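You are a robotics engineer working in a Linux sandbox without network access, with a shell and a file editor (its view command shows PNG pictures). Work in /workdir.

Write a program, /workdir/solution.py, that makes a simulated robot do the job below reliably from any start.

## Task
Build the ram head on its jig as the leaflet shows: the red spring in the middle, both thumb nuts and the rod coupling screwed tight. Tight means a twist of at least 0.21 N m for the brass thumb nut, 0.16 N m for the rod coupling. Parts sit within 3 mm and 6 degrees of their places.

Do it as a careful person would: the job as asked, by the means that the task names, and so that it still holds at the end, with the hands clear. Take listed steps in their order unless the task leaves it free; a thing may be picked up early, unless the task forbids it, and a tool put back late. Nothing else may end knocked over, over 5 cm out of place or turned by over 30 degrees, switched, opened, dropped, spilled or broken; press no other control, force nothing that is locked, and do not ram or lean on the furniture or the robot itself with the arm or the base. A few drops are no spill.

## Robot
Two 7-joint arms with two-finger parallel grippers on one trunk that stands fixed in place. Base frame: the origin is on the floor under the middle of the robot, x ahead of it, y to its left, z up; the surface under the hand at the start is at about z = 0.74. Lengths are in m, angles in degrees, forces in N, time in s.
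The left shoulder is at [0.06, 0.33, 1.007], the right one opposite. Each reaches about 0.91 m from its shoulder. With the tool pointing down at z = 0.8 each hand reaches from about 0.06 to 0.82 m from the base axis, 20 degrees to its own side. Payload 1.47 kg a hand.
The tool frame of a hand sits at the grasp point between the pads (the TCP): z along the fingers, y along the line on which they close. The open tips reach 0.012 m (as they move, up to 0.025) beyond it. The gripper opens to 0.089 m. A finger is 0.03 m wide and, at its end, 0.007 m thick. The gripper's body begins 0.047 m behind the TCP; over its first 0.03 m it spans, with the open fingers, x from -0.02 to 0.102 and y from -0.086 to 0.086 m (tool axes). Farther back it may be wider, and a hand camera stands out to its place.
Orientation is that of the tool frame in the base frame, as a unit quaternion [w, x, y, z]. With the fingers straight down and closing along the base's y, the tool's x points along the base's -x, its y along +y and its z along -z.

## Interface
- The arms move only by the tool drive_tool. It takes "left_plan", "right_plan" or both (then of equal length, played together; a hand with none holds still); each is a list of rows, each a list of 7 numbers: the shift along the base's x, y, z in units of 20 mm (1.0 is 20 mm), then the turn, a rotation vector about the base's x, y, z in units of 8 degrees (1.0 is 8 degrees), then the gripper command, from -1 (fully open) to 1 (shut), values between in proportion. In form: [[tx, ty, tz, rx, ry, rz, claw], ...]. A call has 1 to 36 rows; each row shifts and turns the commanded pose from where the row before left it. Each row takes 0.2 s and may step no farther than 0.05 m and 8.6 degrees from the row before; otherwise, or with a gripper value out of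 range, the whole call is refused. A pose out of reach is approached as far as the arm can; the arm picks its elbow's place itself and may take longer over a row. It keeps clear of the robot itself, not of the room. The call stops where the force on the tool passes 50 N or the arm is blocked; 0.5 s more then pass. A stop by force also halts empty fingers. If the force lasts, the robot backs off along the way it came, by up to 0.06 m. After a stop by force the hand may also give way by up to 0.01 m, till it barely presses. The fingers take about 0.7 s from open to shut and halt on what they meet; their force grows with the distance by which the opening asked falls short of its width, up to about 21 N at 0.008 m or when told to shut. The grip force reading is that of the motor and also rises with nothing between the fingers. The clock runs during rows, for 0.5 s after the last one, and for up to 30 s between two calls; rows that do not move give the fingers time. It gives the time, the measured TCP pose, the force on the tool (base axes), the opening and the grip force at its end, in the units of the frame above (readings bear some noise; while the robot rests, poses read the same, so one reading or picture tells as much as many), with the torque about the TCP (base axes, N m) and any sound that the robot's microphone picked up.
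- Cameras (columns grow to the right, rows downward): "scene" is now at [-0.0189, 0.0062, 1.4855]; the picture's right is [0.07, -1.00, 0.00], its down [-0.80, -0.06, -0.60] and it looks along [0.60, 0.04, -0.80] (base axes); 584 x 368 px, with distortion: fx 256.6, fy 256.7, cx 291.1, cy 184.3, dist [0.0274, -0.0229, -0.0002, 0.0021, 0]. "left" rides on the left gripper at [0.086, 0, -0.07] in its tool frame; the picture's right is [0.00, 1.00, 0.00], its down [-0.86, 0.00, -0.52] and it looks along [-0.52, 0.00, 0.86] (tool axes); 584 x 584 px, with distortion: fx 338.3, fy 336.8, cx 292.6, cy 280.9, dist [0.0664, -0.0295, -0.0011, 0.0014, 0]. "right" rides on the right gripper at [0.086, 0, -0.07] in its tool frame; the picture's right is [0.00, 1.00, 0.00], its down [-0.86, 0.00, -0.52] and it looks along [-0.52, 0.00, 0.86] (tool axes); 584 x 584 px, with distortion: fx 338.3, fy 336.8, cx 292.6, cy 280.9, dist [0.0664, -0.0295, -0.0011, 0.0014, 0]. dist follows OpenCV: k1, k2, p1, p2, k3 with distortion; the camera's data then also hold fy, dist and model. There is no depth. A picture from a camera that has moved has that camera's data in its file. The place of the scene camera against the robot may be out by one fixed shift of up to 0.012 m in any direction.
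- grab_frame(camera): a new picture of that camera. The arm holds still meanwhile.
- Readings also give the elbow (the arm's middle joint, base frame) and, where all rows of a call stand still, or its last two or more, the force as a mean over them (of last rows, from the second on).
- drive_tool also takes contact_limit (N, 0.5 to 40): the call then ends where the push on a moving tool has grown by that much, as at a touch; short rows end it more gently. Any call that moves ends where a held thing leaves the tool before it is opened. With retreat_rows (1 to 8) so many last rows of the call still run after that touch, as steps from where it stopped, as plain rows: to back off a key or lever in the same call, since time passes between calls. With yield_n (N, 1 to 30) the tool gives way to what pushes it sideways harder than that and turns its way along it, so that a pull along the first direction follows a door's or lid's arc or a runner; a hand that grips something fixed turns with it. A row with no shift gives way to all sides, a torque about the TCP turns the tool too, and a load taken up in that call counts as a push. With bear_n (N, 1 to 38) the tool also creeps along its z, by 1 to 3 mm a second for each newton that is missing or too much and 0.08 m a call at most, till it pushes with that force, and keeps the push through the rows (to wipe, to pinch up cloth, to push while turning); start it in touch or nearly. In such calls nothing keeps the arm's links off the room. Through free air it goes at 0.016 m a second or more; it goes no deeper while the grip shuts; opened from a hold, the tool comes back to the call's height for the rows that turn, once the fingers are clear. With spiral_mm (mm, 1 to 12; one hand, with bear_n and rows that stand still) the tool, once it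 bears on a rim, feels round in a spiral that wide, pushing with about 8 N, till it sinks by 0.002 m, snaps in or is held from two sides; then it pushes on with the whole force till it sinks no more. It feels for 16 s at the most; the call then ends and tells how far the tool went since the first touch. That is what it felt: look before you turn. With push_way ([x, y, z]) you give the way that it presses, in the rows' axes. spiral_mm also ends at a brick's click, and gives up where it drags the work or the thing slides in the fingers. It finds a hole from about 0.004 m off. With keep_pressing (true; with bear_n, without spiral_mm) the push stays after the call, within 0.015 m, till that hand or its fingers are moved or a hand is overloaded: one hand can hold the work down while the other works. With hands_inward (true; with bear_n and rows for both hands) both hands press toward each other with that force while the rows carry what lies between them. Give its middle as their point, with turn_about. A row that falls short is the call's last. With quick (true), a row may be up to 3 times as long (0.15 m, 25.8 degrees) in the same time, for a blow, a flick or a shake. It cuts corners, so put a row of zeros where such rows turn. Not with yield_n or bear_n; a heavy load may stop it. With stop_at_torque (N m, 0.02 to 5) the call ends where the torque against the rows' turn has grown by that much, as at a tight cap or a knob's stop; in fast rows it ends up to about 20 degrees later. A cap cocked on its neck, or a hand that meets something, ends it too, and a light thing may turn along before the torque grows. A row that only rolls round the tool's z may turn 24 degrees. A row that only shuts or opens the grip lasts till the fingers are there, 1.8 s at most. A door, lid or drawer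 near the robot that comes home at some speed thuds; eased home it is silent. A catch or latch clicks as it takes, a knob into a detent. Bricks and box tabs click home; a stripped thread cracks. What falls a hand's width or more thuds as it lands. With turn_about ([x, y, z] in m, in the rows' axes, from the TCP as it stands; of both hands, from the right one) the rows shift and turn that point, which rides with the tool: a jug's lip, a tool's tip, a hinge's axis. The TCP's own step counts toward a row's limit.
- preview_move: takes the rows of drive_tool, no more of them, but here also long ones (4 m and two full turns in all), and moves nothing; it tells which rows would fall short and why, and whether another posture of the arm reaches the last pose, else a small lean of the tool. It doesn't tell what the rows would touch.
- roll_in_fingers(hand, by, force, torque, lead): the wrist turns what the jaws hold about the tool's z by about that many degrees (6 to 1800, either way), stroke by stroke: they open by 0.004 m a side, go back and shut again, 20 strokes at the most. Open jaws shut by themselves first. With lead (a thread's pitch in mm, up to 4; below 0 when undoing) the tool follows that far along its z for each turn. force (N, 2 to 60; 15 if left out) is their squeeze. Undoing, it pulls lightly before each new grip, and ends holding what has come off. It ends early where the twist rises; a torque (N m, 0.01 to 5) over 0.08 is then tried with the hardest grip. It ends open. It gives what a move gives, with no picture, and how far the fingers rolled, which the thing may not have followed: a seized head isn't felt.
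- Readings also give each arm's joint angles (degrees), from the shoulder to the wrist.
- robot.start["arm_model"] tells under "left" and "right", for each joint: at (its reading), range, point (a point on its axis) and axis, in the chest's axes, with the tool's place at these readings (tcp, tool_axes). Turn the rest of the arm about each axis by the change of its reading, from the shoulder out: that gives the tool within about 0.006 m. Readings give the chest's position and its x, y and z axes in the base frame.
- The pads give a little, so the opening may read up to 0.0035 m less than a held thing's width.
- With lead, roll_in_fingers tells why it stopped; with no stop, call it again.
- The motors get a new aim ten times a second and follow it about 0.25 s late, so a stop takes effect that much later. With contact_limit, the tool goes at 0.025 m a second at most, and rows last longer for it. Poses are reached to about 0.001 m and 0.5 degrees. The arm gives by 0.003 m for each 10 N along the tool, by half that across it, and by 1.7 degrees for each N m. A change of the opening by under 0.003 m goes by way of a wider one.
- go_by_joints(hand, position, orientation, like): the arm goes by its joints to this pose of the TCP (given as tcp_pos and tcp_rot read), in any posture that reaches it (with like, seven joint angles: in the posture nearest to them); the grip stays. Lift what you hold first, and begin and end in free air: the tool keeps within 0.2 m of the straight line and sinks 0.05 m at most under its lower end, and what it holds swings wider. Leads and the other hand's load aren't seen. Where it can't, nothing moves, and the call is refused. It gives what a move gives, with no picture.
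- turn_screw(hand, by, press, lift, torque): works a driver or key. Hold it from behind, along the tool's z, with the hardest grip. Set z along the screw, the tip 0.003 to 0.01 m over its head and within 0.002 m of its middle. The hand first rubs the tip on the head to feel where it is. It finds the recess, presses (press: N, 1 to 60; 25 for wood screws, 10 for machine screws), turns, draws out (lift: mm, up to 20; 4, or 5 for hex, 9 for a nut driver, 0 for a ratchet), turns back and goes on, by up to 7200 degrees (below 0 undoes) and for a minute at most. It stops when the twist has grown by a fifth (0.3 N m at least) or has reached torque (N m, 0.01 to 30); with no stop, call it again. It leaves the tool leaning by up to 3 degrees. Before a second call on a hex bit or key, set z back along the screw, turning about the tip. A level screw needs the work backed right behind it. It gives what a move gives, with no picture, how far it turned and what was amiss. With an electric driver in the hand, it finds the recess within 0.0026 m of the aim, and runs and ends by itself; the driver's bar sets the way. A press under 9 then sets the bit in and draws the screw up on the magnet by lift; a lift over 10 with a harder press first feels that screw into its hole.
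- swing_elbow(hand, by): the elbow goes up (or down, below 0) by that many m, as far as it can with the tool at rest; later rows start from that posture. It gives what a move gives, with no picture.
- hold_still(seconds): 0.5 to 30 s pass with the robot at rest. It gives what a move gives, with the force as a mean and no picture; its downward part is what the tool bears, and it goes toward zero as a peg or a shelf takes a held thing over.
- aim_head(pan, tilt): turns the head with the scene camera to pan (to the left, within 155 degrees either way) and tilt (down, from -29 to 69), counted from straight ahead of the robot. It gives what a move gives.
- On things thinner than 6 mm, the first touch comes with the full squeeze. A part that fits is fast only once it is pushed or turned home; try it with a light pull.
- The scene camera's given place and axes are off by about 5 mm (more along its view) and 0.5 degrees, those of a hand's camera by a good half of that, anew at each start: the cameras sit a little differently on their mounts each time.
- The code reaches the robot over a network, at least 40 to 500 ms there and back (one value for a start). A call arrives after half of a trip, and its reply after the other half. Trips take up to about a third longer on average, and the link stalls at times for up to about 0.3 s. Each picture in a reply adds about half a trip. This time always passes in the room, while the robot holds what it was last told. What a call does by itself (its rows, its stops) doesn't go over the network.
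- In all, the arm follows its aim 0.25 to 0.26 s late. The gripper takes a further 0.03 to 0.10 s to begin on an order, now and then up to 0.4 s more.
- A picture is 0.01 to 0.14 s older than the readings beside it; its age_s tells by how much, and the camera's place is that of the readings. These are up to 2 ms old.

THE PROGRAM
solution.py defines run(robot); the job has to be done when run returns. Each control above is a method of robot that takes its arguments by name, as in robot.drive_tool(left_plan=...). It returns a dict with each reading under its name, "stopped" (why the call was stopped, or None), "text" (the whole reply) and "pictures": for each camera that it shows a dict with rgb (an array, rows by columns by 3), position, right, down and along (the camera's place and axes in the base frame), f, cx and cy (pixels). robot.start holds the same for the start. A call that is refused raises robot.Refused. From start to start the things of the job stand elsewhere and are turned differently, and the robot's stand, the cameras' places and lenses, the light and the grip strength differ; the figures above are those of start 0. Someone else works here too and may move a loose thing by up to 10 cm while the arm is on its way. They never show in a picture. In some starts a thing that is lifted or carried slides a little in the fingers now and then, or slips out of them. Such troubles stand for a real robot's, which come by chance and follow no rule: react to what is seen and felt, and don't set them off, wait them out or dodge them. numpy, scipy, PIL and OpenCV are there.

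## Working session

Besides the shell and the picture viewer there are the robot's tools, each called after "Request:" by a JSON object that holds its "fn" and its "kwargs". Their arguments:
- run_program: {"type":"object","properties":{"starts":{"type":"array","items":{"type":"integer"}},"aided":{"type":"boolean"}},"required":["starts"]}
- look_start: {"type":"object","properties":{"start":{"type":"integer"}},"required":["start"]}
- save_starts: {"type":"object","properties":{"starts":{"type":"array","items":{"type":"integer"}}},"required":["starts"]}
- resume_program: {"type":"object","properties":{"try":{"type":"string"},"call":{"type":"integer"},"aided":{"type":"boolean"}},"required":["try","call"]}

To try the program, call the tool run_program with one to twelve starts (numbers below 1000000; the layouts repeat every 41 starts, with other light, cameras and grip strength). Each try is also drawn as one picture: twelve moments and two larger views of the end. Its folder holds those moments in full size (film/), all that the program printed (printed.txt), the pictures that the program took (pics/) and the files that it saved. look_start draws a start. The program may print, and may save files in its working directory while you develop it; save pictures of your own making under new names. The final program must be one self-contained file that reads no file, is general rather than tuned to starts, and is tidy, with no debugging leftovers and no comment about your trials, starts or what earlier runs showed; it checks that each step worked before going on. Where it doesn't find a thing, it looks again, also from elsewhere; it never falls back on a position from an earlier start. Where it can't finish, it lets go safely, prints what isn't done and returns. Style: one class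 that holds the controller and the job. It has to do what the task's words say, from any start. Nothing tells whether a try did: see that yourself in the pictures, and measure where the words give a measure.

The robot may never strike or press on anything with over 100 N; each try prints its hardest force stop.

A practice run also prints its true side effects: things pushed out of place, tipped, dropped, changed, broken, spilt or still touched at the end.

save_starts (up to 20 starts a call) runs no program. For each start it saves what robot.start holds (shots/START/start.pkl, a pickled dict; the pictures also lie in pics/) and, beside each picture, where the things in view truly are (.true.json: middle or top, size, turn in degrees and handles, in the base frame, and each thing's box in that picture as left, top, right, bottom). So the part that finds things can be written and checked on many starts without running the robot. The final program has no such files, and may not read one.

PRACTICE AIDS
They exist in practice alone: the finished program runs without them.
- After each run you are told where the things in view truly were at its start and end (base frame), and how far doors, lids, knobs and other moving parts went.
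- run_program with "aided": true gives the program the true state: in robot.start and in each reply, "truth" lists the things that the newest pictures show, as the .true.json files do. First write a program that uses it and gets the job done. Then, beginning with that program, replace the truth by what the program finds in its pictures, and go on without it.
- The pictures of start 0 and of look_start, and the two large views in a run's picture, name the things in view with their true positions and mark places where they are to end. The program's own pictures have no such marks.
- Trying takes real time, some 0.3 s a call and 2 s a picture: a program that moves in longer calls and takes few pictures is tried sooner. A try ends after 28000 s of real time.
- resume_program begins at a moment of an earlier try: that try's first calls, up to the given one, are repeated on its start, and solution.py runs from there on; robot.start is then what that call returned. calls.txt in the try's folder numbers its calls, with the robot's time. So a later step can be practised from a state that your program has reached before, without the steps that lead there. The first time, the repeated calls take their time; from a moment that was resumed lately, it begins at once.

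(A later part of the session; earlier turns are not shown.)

```bash
cd /workdir/dev; ls; wc -l p*.py dbg.py; cat dbg.py
```

```text
a1.py
a10.py
a11.py
a12.py
a13.py
a14.py
a15.py
a16.py
a17.py
a2.py
a3.py
a4.py
a5.py
a6.py
a7.py
a8.py
a9.py
b1.py
b2.py
b3.py
b4.py
b5.py
ba.py
ba0.npy
ba1.npy
ba2.py
base.py
build.sh
c1.py
c2.py
c3.py
c4.py
clean.py
d1.py
d2.py
d3.py
d4.py
d5.py
d6.py
d7.py
d8.py
dbg.py
dt.sh
e1.py
e10.py
e11.py
e12.py
e13.py
e2.py
e3.py
e4.py
e5.py
e6.py
e7.py
e8.py
e9.py
ed.py
ex1.py
ex2.py
ex3.py
ex4.py
ex5.py
ex6.py
ex7.py
f1.py
f2.py
f3.py
f4.py
f5.py
f6.py
f7.py
f8.py
jigs.py
lay.py
meas.py
mech.py
mon.sh
ov.py
p0_head.py
p1_motion.py
p2_vision.py
p3_plan.py
p4_job.py
prof.py
prof2.py
rl.py
s1.py
s2.py
s3.py
s4.py
s5.py
sm.sh
t0.py
t1.py
t2.py
tp.py
tv.py
util.py
vis0.py
   407 p0_head.py
   163 p1_motion.py
   519 p2_vision.py
   216 p3_plan.py
   380 p4_job.py
    45 prof.py
     6 prof2.py
   179 dbg.py
  1915 total


import pickle, time, traceback, builtins
np.set_printoptions(suppress=True, precision=4, linewidth=250)


FORCE_ALL = {'punch': (2, 0.35), 'red spring': (1, 0.15), 'yellow spring': (1, 0.2), 'sleeve': (1, 0.2), 'back plate': (1, 0.15), 'thumb nut': (1, 0.4), 'coupling': (1, 0.4)}
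FORCE = {'punch': (1, 0.1), 'red spring': (1, 0.15), 'yellow spring': (1, 0.1), 'sleeve': (1, 0.35), 'back plate': (1, 0.4), 'thumb nut': (1, 0.35), 'coupling': (1, 0.5)}


class Dbg(RamHeadBuilder):
    def __init__(self, robot):
        super().__init__(robot)
        self.f = open('log.txt', 'w'); self.n = 0; self.hunting = False; self.truth = []; self.T0 = time.time(); self.cpu = time.process_time()
        self.drops = {k: v[0] for k, v in FORCE.items()}; self.rng = np.random.default_rng(int(abs(sum(robot.start['right_tcp_pos'])) * 1e4) + int(robot.start['pictures']['right']['rgb'].sum() % 100000))

    def log(self, *a):
        builtins.print('%4d %6.1f' % (self.n, self.readings['t']), *a, file=self.f, flush=True)

    def command(self, control, **kw):
        self.n += 1
        try:
            return super().command(control, **kw)
        finally:
            r = self.readings
            h = kw.get('hand') or ('left' if 'left_plan' in kw else 'right' if 'right_plan' in kw else None)
            if h:
                o = {k: v for k, v in kw.items() if not k.endswith('plan') and k != 'hand'}
                foot = '' if not self.load else 'foot %s' % np.round((self.held_pose()[:3, 3] - self.jig[:3, 3]) * 1000, 1)
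                self.log('    .', control[:5], h, len(kw.get(h + '_plan', [])), o or '', self.stance(h)[:3], np.round(self.stance(h)[3:], 1), foot, 'gap', r[h + '_finger_gap'], 'F', r[h + '_force'],
                         'J', [round(a) for a in r[h + '_joint angles']], 'E', np.round(r[h + '_elbow'], 2), 'STOP ' + r['stopped'][:110] if r['stopped'] else '', r.get('fingers rolled', ''),
                         *[(k, v) for k, v in r.items() if 'sound' in k or 'heard' in k])

    def look(self, hand):
        self.command("hold_still", seconds=0.5)
        r = self.robot.grab_frame(camera=hand); self.n += 1
        self.truth = r.get('truth', [])
        if isinstance(self.truth, dict): self.truth = self.truth.get('things', [])
        v = self.make_view(hand, r["pictures"][hand], self.gap(hand)); v.n = self.n; v.truth = self.truth
        self.log('  look', hand, 'gap', self.gap(hand))
        return v

    def true(self, kind, pose):
        c = carry(pose, SHAPES[kind].height / 2 * UP)
        if not self.truth: return ''
        n = min(self.truth, key=lambda a: norm(np.array(a['centre']) - c))
        return 'TRUE %s err %s tilt %s' % (n['name'], np.round((c - n['centre']) * 1000, 1), n.get('tilt'))

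    def fit(self, kind, pose, views, freedoms, floor=0.0, coloured=False):
        self.prev = getattr(self, 'last', None)
        self.last = super().fit(kind, pose, views, freedoms, floor, coloured) + (pose, views)
        return self.last[:2]

    def note(self, tag, kind, **more):
        pose, score, before, views = self.last
        with open('notes.pkl', 'ab') as f:
            pickle.dump(dict(tag=tag, kind=kind, pose=pose, score=score, before=before, n=views[0].n, hand=views[0].hand, gap=views[0].gap, truth=self.truth, **more), f)
        return pose, score, before, views

    def fit_resting(self, kind, pose, views, span):
        out = super().fit_resting(kind, pose, views, span)
        if span > 10 * MM:
            self.note('hover', kind)
            self.log('  HOVER', kind, 'score %.2f col %.2f' % (out[1], self.colour_share(kind, out[0], views)), 'shift', np.round((out[0] - pose)[:3, 3] * 1000, 1), self.true(kind, out[0]))
        return out

    def check_hold(self):
        kind, hand = self.load.kind, self.load.hand
        out = super().check_hold()
        pose, score, before, views = self.note('hold', kind)
        T = self.tool(hand); R = T[:3, :3]
        d = R.T @ (carry(pose, SHAPES[kind].middle) - carry(before, SHAPES[kind].middle)) * 1000
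        a = R.T @ Rotation.from_matrix(pose[:3, :3] @ before[:3, :3].T).as_rotvec(degrees=True)
        self.log('  HOLD', kind, 'score %.2f/%.2f' % (self.prev[1], score), 'd', d.round(1), 'a %.1f' % a[1], 'SLID' if out else '', 'prior', self.true(kind, before), *(['fit', self.true(kind, pose)] if out else []))
        return out

    def seen_height(self, seat, view):
        out = super().seen_height(seat, view)
        pose, score, before, views = self.note('seat', seat.kind, seat=seat.pose)
        self.log('  SEEN', seat.kind, 'score %.2f col %.2f' % (score, self.colour_share(seat.kind, pose, [view])), 'd', np.round((pose - seat.pose)[:3, 3] * 1000, 1), 'NONE' if out is None else '', self.true(seat.kind, seat.pose))
        return out

    def look_all(self, views):
        seen = {}
        for v in views:
            for a in getattr(v, 'truth', []):
                if a.get('tilt') or apart(a['centre'], self.jig[:3, 3]) < 0.12 and a['centre'][2] > 0.755: seen[a['name'], round(a['centre'][0], 2), round(a['centre'][1], 2)] = a
        for a in seen.values():
            if a.get('tilt', 0) > 5: self.log('   ODDTRUE', a['name'], a['centre'], 'tilt', a.get('tilt'))

    def accept(self, candidates, least):
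        n = len(self.loose); super().accept(candidates, least)
        rest = sorted((c for c in candidates if not any(c is p or (apart(c.pose[:3, 3], p.pose[:3, 3]) < 0.008 and lean(p.pose) < 1 and lean(c.pose) < 1) for p in self.loose)), key=lambda c: -c.score)
        if candidates and self.hunting and (n < len(self.loose) or least < 0.5): self.log('   cands', least, 'took', [(p.kind[:5], round(float(p.score), 2), round(lean(p.pose)), carry(p.pose, SHAPES[p.kind].height / 2 * UP).round(3).tolist()) for p in self.loose[n:]], 'left', [(c.kind[:5], round(float(c.score), 2), round(lean(c.pose)), carry(c.pose, SHAPES[c.kind].height / 2 * UP).round(3).tolist()) for c in rest[:3]])

    def place(self, target, end):
        hand, kind = self.load.hand, self.load.kind
        if FORCE and self.jig[0, 3] < 0.69 and target.on_jig and self.drops.get(kind, 0) > 0 and self.rng.random() < FORCE[kind][1]:
            self.drops[kind] -= 1
            part = self.rng.choice([0.0, self.rng.uniform(0, 0.5), self.rng.uniform(0.75, 1.0)], p=[0.15, 0.2, 0.65])
            a, b = self.stance(hand), self.stance(hand, raised(end, target.lift) @ inv(self.load.hold))
            mid = a + part * (b - a); mid[2] = max(mid[2], a[2] + 0.075)
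            if apart(mid, self.jig[:3, 3]) < 0.13: mid[2] = b[2]
            if part > 0:
                self.travel(hand, frame(mid[:3], attitude(*mid[3:])))
            else:
                self.rise(hand, mid[2])
            self.log('FORCED DROP', kind, 'part %.2f' % part, 'foot', self.held_pose()[:3, 3])
            step = np.r_[0.2 * unit((b - a)[:3] * [1, 1, 0]) * self.rng.uniform(0.03, 0.15), 0, 0, 0] * (part > 0 and apart(mid, self.jig[:3, 3]) > 0.16)
            self.opening[hand] = self.load.width + 0.005
            self.play(hand, [step, step, 0 * step])
            self.set_fingers(hand, 0.0)
        super().place(target, end)

    def search(self, views):
        T = time.time(); self.hunting = False; self.close = []
        super().search(views)
        self.look_all(views + self.close); self.hunting = False
        self.log('PARTS %.0fs jig' % (time.time() - T), self.jig[:3, 3], 'yaw %.2f' % np.degrees(self.jig[1, 0]), 'missing', {k: self.missing(k) for k in PARTS if self.missing(k)}, 'views', [v.n for v in views])
        for p in self.loose: self.log('   part' if lean(p.pose) < 1 and p.score > 0.62 and p.pose[2, 3] < 0.747 else '   ODD', p.kind, p.pose[:3, 3], 'lean %.0f score %.2f' % (lean(p.pose), p.score))
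        self.dump()

    def find_anyhow(self, kind, place, radius, views):
        self.dump(); T = time.time(); self.hunting = True; self.close += views
        out = super().find_anyhow(kind, place, radius, views)
        self.log('   HUNT', kind, np.round(place, 3), 'r %.3f' % radius, 'views', [v.n for v in views], '%.0fs' % (time.time() - T), [(round(float(c.score), 2), round(lean(c.pose))) for c in sorted(out, key=lambda c: -c.score)[:4]])
        return out

    def recover(self):
        if self.undone() and self.undone()[0].patience < PATIENCE - 19: raise KeyboardInterrupt('GAVE UP (dbg)')
        super().recover()

    def attempt(self, action, *a):
        def f():
            try: action(*a)
            except RuntimeError: raise
            except Exception:
                print('BUG', traceback.format_exc()); raise
        return super().attempt(f)

    def dump(self):
        st = {k: getattr(self, k) for k in ('camera_in_tool', 'mount_error', 'opening', 'mat', 'jig', 'bench', 'loose', 'seats', 'failed', 'load', 'hand', 'scans', 'ghosts')}
        st['readings'] = {k: v for k, v in self.readings.items() if k != 'pictures'}
        with open('states.pkl', 'ab') as f: pickle.dump((self.n, st), f)
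        if getattr(self, 'saved', None) is not self.relief:
            self.saved = self.relief; np.savez_compressed('map_%04d.npz' % self.n, relief=self.relief, on_mat=self.on_mat)

    def choose(self, seat):
        self.dump(); T = time.time()
        part, m = super().choose(seat)
        mid = carry(m.grip.hold, SHAPES[part.kind].middle) * 1000
        a, b = self.stance(m.hand, m.pick), self.stance(m.hand, m.put)
        self.log('MOVE %s #%d %s %s cost %.1f from %s yaw %.0f tilt %.0f to %s yaw %.0f tilt %.0f across %.0f depth %.1f (%.0fs, real %.0f)' % (part.kind, [s is seat for s in self.seats].index(True), m.hand, 'SEAT' if m.target.on_jig else 'stop %.0f>%.0f w%.0f p%.0f' % (lean(part.pose), lean(m.target.ends[0]), m.grip.width * 1000, m.grip.play * 1000), m.cost, a[:3].round(3), a[3], a[4], b[:3].round(3), b[3], b[4], mid[0], tip_depth(m.grip.width) * 1000 - mid[2], time.time() - T, time.time() - self.T0))
        return part, m

    def insert(self, seat, end):
        n = self.n; out = super().insert(seat, end)
        self.log('  INSERT', seat.kind, out, 'calls', self.n - n, 'rest', np.round((self.held_pose() - end)[:3, 3] * 1000, 1))
        return out

    def plan_screwing(self, seat):
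        hand, tool, grip = out = super().plan_screwing(seat)
        self.log('SCREW', seat.kind, hand, self.stance(hand, tool).round(3), 'spare', arm_reach(hand, raised(tool[None], seat.lift))[0].round(3))
        return out

    def measure_twist(self, hand, enough):
        out = super().measure_twist(hand, enough); self.log('  TWIST %.3f' % out); return out


def run(robot):
    global print
    b = Dbg(robot)
    def print(*a):
        b.log('PRINT', *a); builtins.print('%d' % b.n, *a)
    try:
        b.build()
    except (Exception, KeyboardInterrupt):
        print(traceback.format_exc())
    b.log('END real %.0f' % (time.time() - b.T0))
```

```bash
cd /workdir/dev; cat p4_job.py
```

```text
    # ------------------------------------------------------------------ looking around

    def view_from(self, hand, eye, yaw, tilt):
        """A picture from a place, or from as near to it as the arm reaches."""
        goal = np.r_[eye - attitude(yaw, tilt) @ self.camera_in_tool[hand][:3, 3], yaw, tilt, 0.0]
        body, ground = gripper_points(round(FULL_GAP / MM)), self.surroundings()[-1:]
        for _ in range(2):
            goal = within_reach(hand, goal, 15 * MM)
            goal[2] += max(25 * MM - self.headroom(stance_pose(goal)[None], body, ground)[0][0], 0.0)
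        self.engage(hand)
        self.travel(hand, stance_pose(goal), FULL_GAP)
        return self.look(hand)

    def view_of(self, hand, point, wrist, tilt, short):
        """A close picture of a point; near the shoulder there is no room to tilt the tool."""
        tilt = np.clip(200 * (apart(point, SHOULDER[hand]) - 0.42), 0, tilt)
        yaw = bearing(hand, point) + SIDE[hand] * (180 + wrist)
        sight = attitude(yaw, tilt) @ [-0.38, 0, 0.925]
        aim = point + short * unit((SHOULDER[hand] - point) * [1, 1, 0])
        return self.view_from(hand, aim + 0.2 * sight / sight[2], yaw, tilt)

    def hands(self):
        return sorted(SIDE, key=lambda hand: hand != self.hand)

    def scan(self):
        """Pictures of the whole bench, taken from a little elsewhere each time."""
        dx, dy = 0.04 * np.sin(np.array([2.4, 4.1]) * self.scans)
        self.scans += 1
        return [self.view_from(hand, np.array([x + dx, SIDE[hand] * y + dy, 1.08]), SIDE[hand] * 180, tilt)
                for hand in self.hands() for x, y, tilt in BENCH_VIEWS]

    def survey(self):
        """Find the jig, calibrate the cameras on it, lay out its seats and find the parts."""
        views = self.scan()
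        self.learn_mat(views)
        self.jig, self.loose = self.find_jig(views), []
        if self.jig is None:
            raise RuntimeError("the jig was not found")
        views += [self.view_of(hand, self.jig[:3, 3] + GUIDE_TOP * UP, *way)
                  for hand in self.hands() for way in CLOSE_VIEWS]
        self.calibrate(views)
        for kind in ("punch", "yellow spring"):
            self.accept(self.find_standing(kind, views), SURE)
        self.calibrate(views, self.loose)
        self.loose = []
        self.accept(self.find_standing("back plate", views), SURE)
        if not self.loose:
            raise RuntimeError("the back plate was not found")
        self.map_bench(views)
        self.seats = [
            Record(kind=kind, step=step, pose=self.jig @ frame([x, y, end * MM]),
                   ends=self.jig @ frame([x, y, goal * MM]) @ TURNS,
                   entry=(entry - goal) * MM, release=(release - goal) * MM,
                   lift=max((entry + 22) * MM, STUD_TOP + 15 * MM) - goal * MM,
                   play=SEAT_PLAY, twist=twist, keyed=kind == "back plate", on_jig=True,
                   filled=False, height=None, tight=False, patience=PATIENCE)
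            for step, (kind, places, end, goal, entry, release, twist) in enumerate(STEPS) for x, y in places]
        self.search(views)

    def search(self, views):
        """List the loose parts afresh. What doesn't stand on the mat is looked for from close by."""
        self.loose = []
        for kinds in (["back plate"], PARTS):
            self.set_aside(views)
            lost = [kind for kind in kinds if self.missing(kind)]
            self.accept([part for kind in lost for part in self.find_standing(kind, views)], SURE)
        found = self.hunt(self.odd_patches(self.set_aside(views)))
        due = [seat for seat in self.undone() if seat.step == self.undone()[0].step and not seat.filled]
        if due and self.missing(due[0].kind):
            self.inspect(due)
        self.accept(found + self.hunt(self.ledges()), LIKELY)

    def hunt(self, places):
        """Look closely at some places until no part is missing; returns all the candidates."""
        found = []
        for place, radius in places:
            lost = [kind for kind in PARTS if self.missing(kind)]
            if lost:
                hand = min(SIDE, key=lambda h: apart(place, SHOULDER[h]) - 0.1 * (h == self.hand))
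                close = [self.view_of(hand, place, *way) for way in CLOSE_VIEWS[:3]]
                close = self.set_aside(self.nearest_views(close, place, 3))
                found += [part for kind in lost for part in self.find_anyhow(kind, place, radius, close)]
                self.accept(found, SURE)
        return found

    def seen_height(self, seat, view):
        """How far above its seat a view shows a part, or None if it shows none there.

        From straight above, what is under a seat would look too much like the part.
        """
        form = SHAPES[seat.kind]
        top = seat.pose[:3, 3] + form.face[2] * UP
        if unit(view.pose[:3, 3] - top)[2] > np.cos(np.radians(10)):
            return None
        self.mount(view, [rims.clip([-np.inf, -np.inf, top[2]]) for rims in cylinders(studs(self.jig))
                          if rims[:, 2].max() > top[2]])
        floor = seat.pose[2, 3] + max(form.face[2] - 12 * MM, 0.0)
        travel = (seat.release if seat.twist else 0.0) / 2
        freedoms = self.level_freedoms(1.2 * MM, 0.6 * MM) + [(slide(UP), travel + 4 * MM, MM)]
        pose, score = self.fit(seat.kind, raised(seat.pose, travel), [view], freedoms, floor)
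        height = pose[2, 3] - seat.pose[2, 3]
        shown = score > 0.36 and self.colour_share(seat.kind, pose, [view]) > 0.7
        seated = apart(pose[:3, 3], seat.pose[:3, 3]) < 2.5 * MM and -4 * MM < height < 2 * travel + 2.8 * MM
        return height if shown and seated else None

    def inspect(self, seats):
        """See which of some seats hold their parts, looking from other sides where in doubt.

        A part that was not put on its seat, but may have fallen onto it, must show twice.
        """
        top = np.r_[self.jig[:2, 3], max(seat.pose[2, 3] + SHAPES[seat.kind].height for seat in seats)]
        for way in [None] + CLOSE_VIEWS:
            view = self.view_of(self.hand, top, *way) if way else self.look(self.hand)
            heights = [self.seen_height(seat, view) for seat in seats]
            for seat, height in zip(seats, heights):
                if height is not None:
                    seat.filled, seat.height = seat.filled or seat.height is not None, height
            seats = [seat for seat, height in zip(seats, heights)
                     if height is None or not seat.filled or seat.tight and height > 2.5 * MM]
            if not seats:
                return True
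        for seat in seats:
            seat.filled, seat.tight, seat.height = seat.tight, False, None
        return False

    def doubtful(self):
        """The fitted parts that are not yet seen on their seats, or could be knocked off them."""
        covered = any(seat.kind == "back plate" for seat in self.fitted)
        return [seat for seat in self.fitted if seat.height is None or "spring" in seat.kind and not covered]

    # ------------------------------------------------------------------ handling a part

    def pick(self, part, move):
        """Look closely at a part and take it; returns where it is to end, or None if it has moved."""
        hand, grip = move.hand, move.grip
        self.engage(hand)
        self.travel(hand, raised(move.pick, HOVER), grip.width + grip.play)
        views = self.set_aside([self.look(hand)], part)
        if self.share_in_sight(part.kind, part.pose, views[0]) < 0.5:
            self.mount(views[0])
        pose, score = self.fit_resting(part.kind, part.pose, views, 12 * MM)
        if score < min(0.4, 0.75 * part.score) or self.colour_share(part.kind, pose, views) < 0.4:
            self.ghosts.append(centre(part))
            raise RuntimeError(f"the {part.kind} is not where it was seen")
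        if 180 in SHAPES[part.kind].fallen and not lies(pose):
            # An upturned part fits the upright shape nearly as well as its own.
            over, rival = self.fit_resting(part.kind, turned_over(part.kind, pose), views, 6 * MM)
            if rival > score + (-0.12 if stands(pose) else 0.2):
                part.pose = over
                return None
        grasp, part.pose = pose @ inv(part.pose) @ move.pick, pose
        if apart(grasp[:3, 3], move.pick[:3, 3]) > 4 * MM:
            return None
        for height in (20 * MM, 0.0):
            if self.feel(hand, raised(grasp, height), 6):
                raise RuntimeError(f"the fingers met something beside the {part.kind}")
        self.set_fingers(hand, 0.0)
        if not -3.5 * MM < self.gap(hand) - grip.width < 2.5 * MM:
            self.set_fingers(hand, grip.width + grip.play)
            raise RuntimeError(f"the fingers did not shut on the {part.kind}")
        if part.kind != "back plate":
            pose = grasp @ grip.hold
        # The pads centre the part between them and set it parallel to themselves.
        hold = inv(self.tool(hand)) @ pose
        middle, axis = carry(hold - grip.hold, SHAPES[part.kind].middle), hold[:3, 2]
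        hold = nudge(hold, np.r_[-middle[1] * LEFT, (grip.hold[1, 2] - axis[1]) * np.cross(axis, LEFT)],
                     carry(hold, SHAPES[part.kind].middle))
        self.load = Record(kind=part.kind, hand=hand, hold=hold, width=grip.width, gap=self.gap(hand))
        self.loose = [other for other in self.loose if other is not part]
        return move.put @ inv(grasp) @ pose

    def held_pose(self):
        return self.tool(self.load.hand) @ self.load.hold

    def check_hold(self):
        """Look at the part in the fingers; true if it has slid there, which is then noted."""
        hand, kind = self.load.hand, self.load.kind
        view = self.look(hand)
        across = self.tool(hand)[:3, 1]

        def fit_within(along, down, angle):
            freedoms = [(slide(np.cross(UP, across)), along, MM), (slide(UP), down, MM)]
            return self.fit(kind, self.held_pose(), [view], freedoms + [(swivel(across), angle, 0.04)])

        _, unmoved = fit_within(1.5 * MM, 1.5 * MM, 0.04)
        pose, score = fit_within(3 * MM, 14 * MM, 0.44)
        slid = score > max(unmoved + 0.08, 0.2)
        if slid:
            self.load.hold = inv(self.tool(hand)) @ pose
        return slid

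    def lower(self, end, height, limit):
        """Bring the held part to a height over an end pose; true if a touch came first."""
        held = self.held_pose()
        miss = Rotation.from_matrix(end[:3, :3] @ held[:3, :3].T).as_rotvec()[2]
        change = np.r_[end[:3, 3] + height * UP - held[:3, 3], miss * UP]
        return self.feel(self.load.hand, nudge(self.tool(self.load.hand), change, held[:3, 3]), limit)

    def insert(self, seat, end):
        """Feel the held part into its hole or onto its stud, deep enough to be let go."""
        hand = self.load.hand

        def height():
            return self.held_pose()[2, 3] - end[2, 3]

        if any(self.lower(end, seat.entry + above * MM, 5) for above in (22, 11)):
            return False
        across = self.tool(hand)[:3, 1]
        for x, y, angle in PROBES:
            if angle and not seat.keyed:
                continue
            shift = MM * (x * np.cross(UP, across) + y * across)
            aim = nudge(end, np.r_[shift, np.radians(angle) * UP], end[:3, 3])
            if self.lower(aim, seat.entry + 3 * MM, 8) and height() > seat.entry + 7 * MM:
                return False
            self.lower(aim, -MM, 4)
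            for _ in range(2):
                if seat.release < height() < seat.entry - 3 * MM:
                    self.feel(hand, raised(self.tool(hand), -height() - MM), 8)
            if height() < seat.release:
                return True
        # A punch is held so far from its foot that the spiral would tip it in the fingers.
        if seat.kind != "punch":
            self.lower(end, seat.entry + 3 * MM, 8)
            self.lower(end, -MM, 4)
            self.play(hand, np.zeros((3, 6)), bear_n=7, spiral_mm=4, push_way=[0, 0, -1])
        return height() < seat.release

    def place(self, target, end):
        """Bring the held part to its end pose on a target, and let go."""
        hand, kind = self.load.hand, self.load.kind
        opening = self.load.width + target.play
        self.travel(hand, raised(end, target.lift) @ inv(self.load.hold))
        if self.check_hold():
            tool = end @ inv(self.load.hold)
            cost = self.rate(hand, tool[None], target.lift, opening, self.surroundings())[0]
            if target.on_jig and cost == np.inf:
                raise RuntimeError(f"the {kind} has slid too far in the fingers")
            self.move(hand, self.stance(hand, raised(tool, target.lift)))
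        if not target.on_jig:
            if not self.lower(end, 12 * MM, 4):
                self.lower(end, -3 * MM, 3)
            self.loose.append(Record(kind=kind, pose=settled(kind, end, self.bench), score=SURE))
        elif self.insert(target, end):
            target.filled = True
        else:
            raise RuntimeError(f"the {kind} would not go down at its place")
        tool, self.load = end @ inv(self.load.hold), None
        self.set_fingers(hand, opening)
        self.rise(hand, tool[2, 3] + target.lift)

    def put_away(self):
        """Set the held part down on a free spot, standing if the way it is held allows.

        If the fingers reach past the part, it is let go where they touch the mat.
        """
        kind, terrains = self.load.kind, self.surroundings()
        slants = (0, SHAPES[kind].rock, *SHAPES[kind].fallen, 105)
        spots = self.free_spots(kind, terrains[0])
        for past, slant, spot in itertools.product((0.0, 25 * MM), slants, spots):
            stop = self.stopover(kind, spot, slant)
            _, costs = self.rate_placing(self.load.hand, stop, self.load, [t - past for t in terrains])
            if costs.min() < (WORST_COST if past else 3.0):
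                return self.place(stop, stop.ends[costs.argmin()])
        raise RuntimeError(f"there is no place to set the {kind} down")

    def put_down(self):
        """Lower the held part straight down until it touches something, and let go."""
        hand, height = self.load.hand, self.held_pose()[2, 3] - self.bench
        self.load = None
        self.feel(hand, raised(self.tool(hand), -height), 4)
        self.set_fingers(hand, self.gap(hand) + PICK_PLAY)

    # ------------------------------------------------------------------ screwing

    def measure_twist(self, hand, enough):
        """Turn on in small steps with a full grip; returns the highest twist that lasted."""
        opening, axis, twists = self.opening[hand], self.tool(hand)[:3, 2], [0.0, 0.0]
        self.set_fingers(hand, 0.0)
        best = 0.0
        while len(twists) < 24 and best < enough:
            self.play(hand, [np.r_[0, 0, 0, 1.7 * axis]])
            twists.append(-np.dot(self.readings[f"{hand}_wrist_torque"], axis))
            best = max(best, np.mean(twists[-3:]))
        self.set_fingers(hand, opening)
        return best

    def screw(self, seat):
        """Run a part that sits on its thread down it, until its twist is measured as tight."""
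        hand, tool, grip = self.plan_screwing(seat)
        above, twists = raised(tool, seat.lift), []
        self.engage(hand)
        self.travel(hand, above, grip.width + grip.play)
        seat.height = None
        for rounds in range(9):
            if self.feel(hand, frame(tool[:3, 3] + 3 * MM * UP, self.tool(hand)[:3, :3]), 6):
                raise RuntimeError(f"the fingers met something beside the {seat.kind}")
            stopped = self.command("roll_in_fingers", hand=hand, by=1800, force=60,
                                   lead=THREAD_PITCH_MM, torque=seat.twist + 0.04)
            if stopped and "twist" not in stopped:
                raise RuntimeError(f"screwing the {seat.kind} was stopped: {stopped}")
            if stopped or rounds >= 2:
                twists.append(self.measure_twist(hand, seat.twist + 0.035))
                if max(twists) > seat.twist + (0.02 if len(twists) < 3 else 0.0):
                    seat.tight = True
                    return self.rise(hand, above[2, 3])
        raise RuntimeError(f"the {seat.kind} did not come tight")

    # ------------------------------------------------------------------ the job

    def undone(self):
        return [seat for seat in self.seats if not seat.filled or seat.twist and not seat.tight]

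    def advance(self):
        """Make one move toward filling the next seat, and check it."""
        seat = self.undone()[0]
        if seat.filled:
            self.screw(seat)
        else:
            part, move = self.choose(seat)
            try:
                end = self.pick(part, move)
                if end is not None:
                    self.place(move.target, end)
            except RuntimeError:
                self.failed += [move.pick, move.put]
                raise
        if seat.filled:
            step_done = all(other.step > seat.step for other in self.undone())
            if not self.inspect(self.doubtful() if step_done else [seat]):
                raise RuntimeError("a part is not seen on its seat")

    def recover(self):
        """After a setback: set down what is held, and see afresh where everything is."""
        if self.load:
            self.put_away()
        if self.doubtful():
            self.inspect(self.doubtful())
        self.search(self.scan())

    @staticmethod
    def attempt(action, *arguments):
        """Do something; true if it worked, and otherwise what went wrong is printed."""
        try:
            action(*arguments)
        except Exception as trouble:
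            print(f"Setback: {trouble}")
            return False
        return True

    def withdraw(self):
        """Let go of anything that is still held, and take both hands clear."""
        for release in (self.put_away, self.put_down):
            if self.load:
                self.attempt(release)
        for hand in self.hands():
            self.attempt(self.park, hand)

    def build(self):
        """Fill the seats in the leaflet's order, recovering from setbacks as long as it helps."""
        for _ in range(SURVEYS):
            sure = self.attempt(self.survey)
            if self.seats:
                break
        while self.undone() and self.undone()[0].patience > 0:
            self.undone()[0].patience -= 1 if sure else 3
            sure = (sure or self.attempt(self.recover)) and self.attempt(self.advance)
        self.withdraw()
        left = [f"{seat.kind} ({'not tight' if seat.filled else 'not fitted'})" for seat in self.undone()]
        if not self.seats:
            print("Not done: the jig and the back plate could not be located, so nothing was built.")
        elif left:
            print(f"Not done: {', '.join(left)}.")
        else:
            print("The ram head is built.")


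def run(robot):
    RamHeadBuilder(robot).build()
```

```bash
cd /workdir/dev; cat p0_head.py
```

```text
"""Build the press ram head on its jig, step by step as the leaflet shows.

The hand cameras survey the bench and are calibrated on the jig. Each part is then looked at
closely, taken with a grip that clears its neighbours, felt into its seat and checked there.
"""

import itertools
from contextlib import suppress
from functools import lru_cache
from types import SimpleNamespace as Record

import cv2
import numpy as np
from numpy.linalg import inv, norm
from scipy import ndimage
from scipy.optimize import least_squares
from scipy.spatial.transform import Rotation

MM = 0.001
AHEAD, LEFT, UP = np.eye(3)

# The robot.
SIDE = {"right": -1, "left": 1}
SHOULDER = {hand: np.array([0.06, 0.33 * side, 1.007]) for hand, side in SIDE.items()}
UPPER_ARM, FOREARM, FOREARM_BEND = 0.2977, 0.351, np.radians(12.8)
WRIST_BACK, WRIST_OFFSET, REACH, FOLDED_SPARE = 0.247, 0.076, 0.87, 0.43
FULL_GAP = 89 * MM
DOWN = np.diag([-1.0, 1.0, -1.0])
TILTS = (0, 1, 2, 3, 4, 5, 7, 9, 12, 16, 20, 25, 30, 35, 45, 50, 55, -5, -10, -15, -20, -25, -30, -35)
PARKED_JOINTS, SHOULDER_WOUND = [0, -39, -18, 135, -11, 82, -102], 125

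# Handling: the height from which a part is looked at, how much wider than a part the fingers
# open on the bench and on the jig, where the hands pass parts, and what such a stop costs.
HOVER = 65 * MM
PICK_PLAY, SEAT_PLAY = 14 * MM, 5 * MM
HANDOVER, STOP_COST, TIP_COST, WORST_COST = (0.46, 0.0), 2.5, 11.0, 14.0

# How often the bench is surveyed for the jig, and how many moves may be spent on one seat.
SURVEYS, PATIENCE = 3, 36

# Where a hole is felt for, in mm along and across the fingers' pads and in degrees of turn.
PROBES = [(0, 0, 0), (0, 0, 0), (1.8, 0, 0), (-1.8, 0, 0), (0, 1.5, 0), (0, -1.5, 0),
          (0, 0, 1.3), (0, 0, -1.3), (3.8, 0, 0), (-3.8, 0, 0)]

# Views of the bench (the camera's x and distance from the middle, and the tool's tilt), and close
# views of a place (the wrist's turn, the tool's tilt, and how far short of it the camera aims).
BENCH_VIEWS = [(0.55, 0.47, 12), (0.55, 0.28, 12), (0.55, 0.09, 12),
               (0.71, 0.09, 35), (0.71, 0.28, 35), (0.71, 0.47, 35)]
CLOSE_VIEWS = [(80, 0, 0.07), (0, 30, 0.02), (-80, 0, 0.07), (-130, 0, 0.06)]

# Fitting: by what share a shape may look too large or small, and the weight of a whole
# outline in one picture (per square pixel) against what was known before.
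SIZE_DOUBT, EDGE_TRUST = 0.025, 80.0

# The scores at which a loose part counts as surely found, and as worth going for,
# and what a brightly coloured part must score to count as standing.
SURE, LIKELY, SURE_IN_COLOUR = 0.6, 0.38, 0.8

# The bench, and the part of it that is mapped (x and y limits).
BENCH_Z = 0.74
AREA = (0.15, 1.15, -0.8, 0.8)
RACK_TOP, FLANGE_TOP, CROCKERY_TOP = 32 * MM, 4.5 * MM, 0.13
LEAFLET_HALF, LEAFLET_SLOPE, LEAFLET_TOP = 0.31, 2.9, 0.28

# The jig; heights count from the bench.
GUIDE_TOP, GUIDE_RADIUS = 52 * MM, 76 * MM
HOLE_RING, HOLE_RADIUS = 41.5 * MM, 8.5 * MM
STUD_TOP = 109.5 * MM
FOOT_HALF, FOOT_TOP = 88 * MM, 11 * MM
HOLES = [(0.0, 0.0)] + [(HOLE_RING * np.cos(a), HOLE_RING * np.sin(a))
                        for a in np.radians(np.arange(0, 360, 60))]
STUDS = [(0.0, -62 * MM), (0.0, 62 * MM)]
THREAD_PITCH_MM = 1.25


def shape(body, holes=(), face=0, grip=0, colour="grey", count=0, fallen=(90,), rock=0):
    """A turned part, in mm: stacked cylinders (radius, bottom, top) and holes (x, y, radius).

    The holes open in the top of cylinder `face`; the fingers hold cylinder `grip`. When it has
    fallen it rests at one of some slants; let go at the slant `rock`, it rocks onto its foot.
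    """
    body = np.array(body, float) * MM
    return Record(body=body, holes=np.array(holes, float).reshape(-1, 3) * MM, face=body[face],
                  grip=body[grip], width=2 * body[grip, 0], middle=body[grip, 1:].mean() * UP,
                  height=body[:, 2].max(), radius=body[:, 0].max(), colour=colour, count=count,
                  fallen=fallen, rock=rock)


SHAPES = {
    "punch": shape([(6, 0, 2.8), (8, 2.8, 39), (10.8, 39, 49), (4.5, 49, 57), (2.8, 57, 59.5)],
                   face=2, grip=2, count=7, fallen=(85.6,)),
    "red spring": shape([(9.8, 0, 25)], [(0, 0, 5)], colour="red", count=1, rock=15),
    "yellow spring": shape([(9.8, 0, 25)], [(0, 0, 5)], colour="yellow", count=6, rock=15),
    "sleeve": shape([(8.8, 0, 36)], [(0, 0, 4.7)], count=2, rock=5),
    "back plate": shape([(75.7, 0, 7), (13.8, 7, 29), (4, 29, 40.5)],
                        [(0, 62, 5), (0, -62, 5)], grip=1, count=1, fallen=()),
    "thumb nut": shape([(8.4, 0, 5), (13.4, 5, 16)], [(0, 0, 4.8)], face=1, grip=1,
                       colour="yellow", count=2, fallen=(90, 180), rock=15),
    "coupling": shape([(15.2, 0, 17.6), (7, 17.6, 27.6), (10.9, 27.6, 34)], face=2, count=1,
                      fallen=(90, 104, 180), rock=20),
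    "guide": shape([(75.6, 42, 51.2)], [(x / MM, y / MM, 8.5) for x, y in HOLES]),
    "hole": shape([(8.5, 51.1, 51.2)]),
    "stud": shape([(4, 52, 109)]),
}
PARTS = [kind for kind, form in SHAPES.items() if form.count]

# The leaflet's steps. Heights of the part's foot, in mm: where it ends, where the hand takes
# it to, where it meets the hole or stud, and how low it must be before the fingers may open.
# Last comes the twist that is asked for.
STEPS = [
    ("punch", HOLES, 13, 22, 52, 32, None),
    ("red spring", HOLES[:1], 62, 62, 73, 67, None),
    ("yellow spring", HOLES[1:], 62, 62, 73, 67, None),
    ("sleeve", STUDS, 52, 52, 109.5, 62, None),
    ("back plate", HOLES[:1], 88, 88, 109.5, 93, None),
    ("thumb nut", STUDS, 95, 95, 109.5, 104.5, 0.21),
    ("coupling", HOLES[:1], 117, 117, 129, 126, 0.16),
]


def changed(record, **changes):
    """A copy of a record with some fields replaced."""
    return Record(**{**vars(record), **changes})


def unit(v):
    return v / norm(v, axis=-1, keepdims=True)


def frame(position=(0.0, 0.0, 0.0), rotation=np.eye(3)):
    """A pose as a 4 x 4 matrix."""
    pose = np.eye(4)
    pose[:3, :3], pose[:3, 3] = rotation, position
    return pose


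def carry(pose, points):
    """Points given in a pose's axes, expressed in its parent's."""
    return np.asarray(points) @ pose[:3, :3].T + pose[:3, 3]


def carry_each(poses, points):
    """The same points carried by each of many poses."""
    poses = poses.astype(np.float32)
    return points.astype(np.float32) @ np.swapaxes(poses[:, :3, :3], 1, 2) + poses[:, None, :3, 3]


def turn(vector):
    return Rotation.from_rotvec(vector).as_matrix()


def spin(degrees):
    """A pose turned about the vertical."""
    return frame(rotation=turn(np.radians(degrees) * UP))


TURNS = np.array([spin(angle) for angle in range(0, 360, 10)])


def raised(pose, height):
    return frame(height * UP) @ pose


def nudge(pose, twist, pivot):
    """Shift a pose by twist[:3] and turn it by twist[3:] about a pivot."""
    rotation = turn(twist[3:])
    return frame(pivot + twist[:3] + rotation @ (pose[:3, 3] - pivot), rotation @ pose[:3, :3])


def slide(direction):
    """The twist that shifts along a direction."""
    return np.r_[direction, 0.0, 0.0, 0.0]


def swivel(axis):
    """The twist that turns about an axis."""
    return np.r_[0.0, 0.0, 0.0, axis]


def attitude(yaw, tilt, roll=0.0):
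    """Tool axes: fingers down, leant about their closing line (camera up), then yawed."""
    return Rotation.from_euler("ZYX", [yaw, tilt, roll], degrees=True).as_matrix() @ DOWN


def lean(pose):
    """Degrees by which a pose's z axis is off the vertical."""
    return np.degrees(np.arccos(np.clip(pose[2, 2], -1.0, 1.0)))


def lies(pose):
    return 30 < lean(pose) < 150


def stands(pose):
    return lean(pose) <= 30


def apart(a, b):
    """Level distance between two points."""
    return float(np.hypot(a[0] - b[0], a[1] - b[1]))


def disc(radius):
    return cv2.getStructuringElement(cv2.MORPH_ELLIPSE, (2 * radius + 1,) * 2)


def bearing(hand, point):
    """The direction of a point from a shoulder, in degrees."""
    return np.degrees(np.arctan2(point[1] - SHOULDER[hand][1], point[0] - SHOULDER[hand][0]))


def wrist_turn(hand, tools):
    """For tool poses: the degrees by which the camera is turned from facing outward."""
    heading = np.degrees(np.arctan2(-tools[:, 0, 1], tools[:, 1, 1]))
    return (heading - bearing(hand, tools[:, :3, 3].T)) % 360 - 180


def arm_reach(hand, tools):
    """For tool poses: the arm's reach to spare, and a cost for its posture (inf if it has none)."""
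    axis = tools[:, :3, 2]
    wrist = flange = tools[:, :3, 3] - WRIST_BACK * axis - SHOULDER[hand]
    for _ in range(3):
        span, outward = norm(wrist, axis=1), unit(wrist * [1, 1, 0])
        sag = np.arccos(np.clip((span ** 2 + FOREARM ** 2 - UPPER_ARM ** 2) / (2 * span * FOREARM), -1, 1))
        pitch = (np.arcsin(wrist[:, 2] / span) - sag - FOREARM_BEND)[:, None]
        forearm = np.cos(pitch) * outward + np.sin(pitch) * UP
        straight = (forearm * axis).sum(1)
        offset = unit(forearm - straight[:, None] * axis)
        wrist = flange - WRIST_OFFSET * offset
    spare = UPPER_ARM + FOREARM - norm(wrist, axis=1)
    able = ((np.maximum(spare, UPPER_ARM + FOREARM - span) < FOLDED_SPARE)
            & (axis[:, 2] < -0.55) & (tools[:, 2, 0] > -0.73)
            & (abs(wrist_turn(hand, tools)) < 135) & (SIDE[hand] * flange[:, 1] > -0.5))
    bent_back = (straight > 0.96) | ((offset * outward).sum(1) < 0)
    strain = 3.0 * bent_back + 5.0 * np.maximum(-(offset * tools[:, :3, 0]).sum(1) - 0.7, 0)
    return spare, np.where(able, strain, np.inf)


def stance_pose(stance):
    """The tool pose for a stance, which is x, y, z, yaw, tilt and roll."""
    return frame(stance[:3], attitude(*stance[3:]))


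def within_reach(hand, stance, margin):
    """A stance, shifted to or from the shoulder until the arm is neither stretched nor folded."""
    inward = np.r_[unit(SHOULDER[hand][:2] - stance[:2]), np.zeros(4)]
    for _ in range(80):
        spare = arm_reach(hand, stance_pose(stance)[None])[0][0]
        if margin < spare < FOLDED_SPARE - 3 * margin:
            break
        stance = stance + np.copysign(4 * MM, FOLDED_SPARE / 2 - spare) * inward
    return stance


def tip_depth(gap):
    """How far the fingertips reach beyond the TCP; their links swing on an arc."""
    return np.sqrt(0.055 ** 2 - (gap / 2 - 0.009) ** 2) - 0.030


def finger_boxes(gap):
    """Both fingers as boxes (low corner, high corner) in the tool's axes."""
    sections = np.array([(15, 7.5, 0, 21), (16, 11, 19, 38), (18, 21, 36, 52), (18, 35, 50, 72)]) * MM
    return [np.sort([(-half, side * gap / 2, tip_depth(gap) - end),
                     (half, side * (gap / 2 + thick), tip_depth(gap) - start)], axis=0)
            for half, thick, start, end in sections for side in (1, -1)]


@lru_cache(maxsize=None)
def gripper_points(gap_mm):
    """Points all over the fingers, the gripper's body, its camera and the wrist."""
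    boxes = [(box, 5 * MM) for box in finger_boxes(gap_mm * MM)]
    boxes += [(np.array(box) * MM, step * MM) for box, step in (
        ([(-24, -64, -80), (24, 64, -45)], 7), ([(-36, -58, -150), (36, 58, -80)], 9),
        ([(-60, -25, -160), (-36, 25, -102)], 9), ([(-45, -45, -210), (45, 45, -150)], 15),
        ([(70, -18, -92), (105, 18, -58)], 7), ([(36, -18, -125), (116, 18, -72)], 8),
        ([(-105, -105, -290), (105, 105, -210)], 25))]
    points = []
    for (low, high), step in boxes:
        axes = [np.linspace(a, b, int(np.ceil((b - a) / step)) + 1) for a, b in zip(low, high)]
        block = np.stack(np.meshgrid(*axes), -1).reshape(-1, 3)
        points.append(block[(np.isclose(block, low) | np.isclose(block, high)).any(1)])
    return np.concatenate(points)


@lru_cache(maxsize=None)
def circle_points(x, y, radius, z, weight):
    """Rows of a point on a level circle, the circle's direction there, and a weight."""
    angle = np.linspace(0, 2 * np.pi, int(np.clip(radius / MM * 3.5, 16, 60)), endpoint=False)
    cos, sin, one = np.cos(angle), np.sin(angle), np.ones_like(angle)
    return np.array([x + radius * cos, y + radius * sin, z * one, -sin, cos, 0 * one, weight * one]).T


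@lru_cache(maxsize=None)
def part_points(kind):
    """Points on the rims of a part, in its own axes."""
    angle = np.linspace(0, 2 * np.pi, 32, endpoint=False)
    return np.concatenate([np.c_[r * np.cos(angle), r * np.sin(angle), np.full(32, z)]
                           for r, bottom, top in SHAPES[kind].body for z in (bottom, top)])


def cylinders(parts):
    """The cylinders that some parts are made of, each as the points on its two rims."""
    return [rims for part in parts
            for rims in np.split(carry(part.pose, part_points(part.kind)), len(SHAPES[part.kind].body))]


def centre(part):
    return carry(part.pose, SHAPES[part.kind].height / 2 * UP)


def studs(jig):
    return [Record(kind="stud", pose=jig @ frame([x, y, 0.0])) for x, y in STUDS]


def resting(kind, x, y, floor, slant=0.0, heading=0.0):
    """A part's pose with its grip band over a point and its lowest rim on a floor."""
    rotation = Rotation.from_euler("ZY", [heading, slant], degrees=True).as_matrix()
    middle = rotation @ SHAPES[kind].middle
    lowest = (part_points(kind) @ rotation[2]).min()
    return frame([x - middle[0], y - middle[1], floor - lowest], rotation)


@lru_cache(maxsize=None)
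def attitudes(kind):
    """Poses in which a part that was dropped may come to rest, as on a floor at the origin."""
    form = SHAPES[kind]
    steepest = max(form.fallen, default=36)
    propped = set(range(0, min(int(steepest) + 20, 181), 18 if form.fallen else 8)) - {90}
    poses = []
    for slant in sorted(propped | set(form.fallen)):
        span = np.sin(np.radians(slant)) * max(form.height, 25 * MM)
        headings = np.linspace(0, 360, 1 + int(span / (1.3 * MM)), endpoint=False)
        poses += [resting(kind, 0.0, 0.0, 0.0, slant, heading) for heading in headings]
    return poses


def settled(kind, pose, floor):
    """The pose in which a part comes to rest when it is let go just over a floor."""
    slant = min((0, *SHAPES[kind].fallen), key=lambda option: abs(option - lean(pose)))
    heading = np.degrees(np.arctan2(-pose[0, 1], pose[1, 1]))
    return resting(kind, *carry(pose, SHAPES[kind].middle)[:2], floor, slant, heading)


def turned_over(kind, pose):
    return pose @ frame(SHAPES[kind].height * UP, DOWN)


def pad_places(kind, section, slant, yaw, tilts, places):
    """Grips on a section of a part, at some places on the pads (across and depth, in mm).

    A good grip is upright, well inside the pads, long on the part and, at both of the tool's
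    tilts, clear of the floor. A yaw of 90 degrees against a lying part takes it by its ends.
    """
    form = SHAPES[kind]
    width, middle = 2 * section[0], section[1:].mean() * UP
    band = np.arange(*section[1:], 0.5 * MM)[:, None] * UP
    if yaw % 180:
        width, middle = form.height, form.height / 2 * UP
        band = middle + np.arange(-form.body[-1, 0], form.body[-1, 0], 0.5 * MM)[:, None] * AHEAD
    rotation = attitude(yaw, tilts[0]).T @ turn(np.radians(slant) * LEFT)
    tip, ups = tip_depth(width), np.array([attitude(0, tilt)[2] for tilt in tilts]).T
    ledge = max((top for radius, _, top in form.body if 2 * radius > form.width), default=0.0)
    toes = (np.array([(15 * MM, 0, tip), (-15 * MM, 0, tip)]) @ ups).min(0) - ledge
    found = []
    for across, depth in places:
        hold = frame([across * MM, 0, tip - depth * MM] - rotation @ middle, rotation)
        x, _, z = carry(hold, band).T
        length = 0.5 * ((abs(x) < 14 * MM) & (z < tip - MM)).sum()
        rims = carry(hold, part_points(kind))
        toe = (toes - (rims @ ups).min(0)).min() / MM
        pinched = (abs(rims[:, 1]) > width / 2 + MM) & (abs(rims[:, 0]) < 18 * MM) & (rims[:, 2] < tip)
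        off_centre = 0.06 * abs(across) + 0.04 * abs(depth + len(band) / 4 - 17)
        scant = 0.2 * max(min(len(band) / 2 - 3, 12) - length, 0) + 0.5 * max(3.9 - toe, 0)
        cost = 0.07 * np.abs(tilts).mean() + off_centre + scant + (yaw % 180 > 0)
        if length >= 3 and toe >= 2 and not pinched.any():
            found.append(Record(cost=cost, hold=hold, width=width, play=PICK_PLAY))
    return sorted(found, key=lambda grip: grip.cost)


@lru_cache(maxsize=None)
def grips(kind, slant, goal):
    """The ways to take a part at one slant and to set it down at another, cheapest first."""
    coarse = list(itertools.product((0, 5, -5, 9, -9), (12, 8.5, 6.5, 5, 3.5, 2, 0, -2)))
    fine = list(itertools.product(range(-14, 15), range(-5, 9)))
    left_lying = 30 < min(slant, goal) and max(slant, goal) < 150
    form, found = SHAPES[kind], []
    longest = max(form.body, key=lambda section: section[2] - section[1])
    for yaw, tilt in itertools.product((0, 90, 180, 270) if left_lying else (0, 180), TILTS):
        tilts = tilt, tilt + (goal - slant) * np.cos(np.radians(yaw))
        if not min(TILTS) - 1.5 < tilts[1] < max(TILTS) + 1.5:
            continue
        if left_lying:
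            sections = np.unique([form.grip, form.grip if yaw % 180 else longest], axis=0)
            roomy = [grip for section in sections if tilt % 5 == 0
                     for grip in pad_places(kind, section, slant, yaw, tilts, coarse)]
            found += roomy + [changed(grip, cost=grip.cost + 1.5, play=PICK_PLAY / 2) for grip in roomy]
        elif slant != goal:
            found += pad_places(kind, form.grip, slant, yaw, tilts, fine)[:2]
        elif yaw == 0:
            found += pad_places(kind, form.grip, slant, yaw, tilts, coarse)
    return sorted(found, key=lambda grip: grip.cost)


def screwing_grips(kind):
    """The grips that put a part so nearly on the tool's axis that the wrist can screw it."""
    return [changed(grip, cost=grip.cost + 0.6 * max(177 - lean(grip.hold), 0)) for grip in grips(kind, 0, 0)
            if lean(grip.hold) > 170 and abs(carry(grip.hold, SHAPES[kind].middle)[0]) < MM]
```

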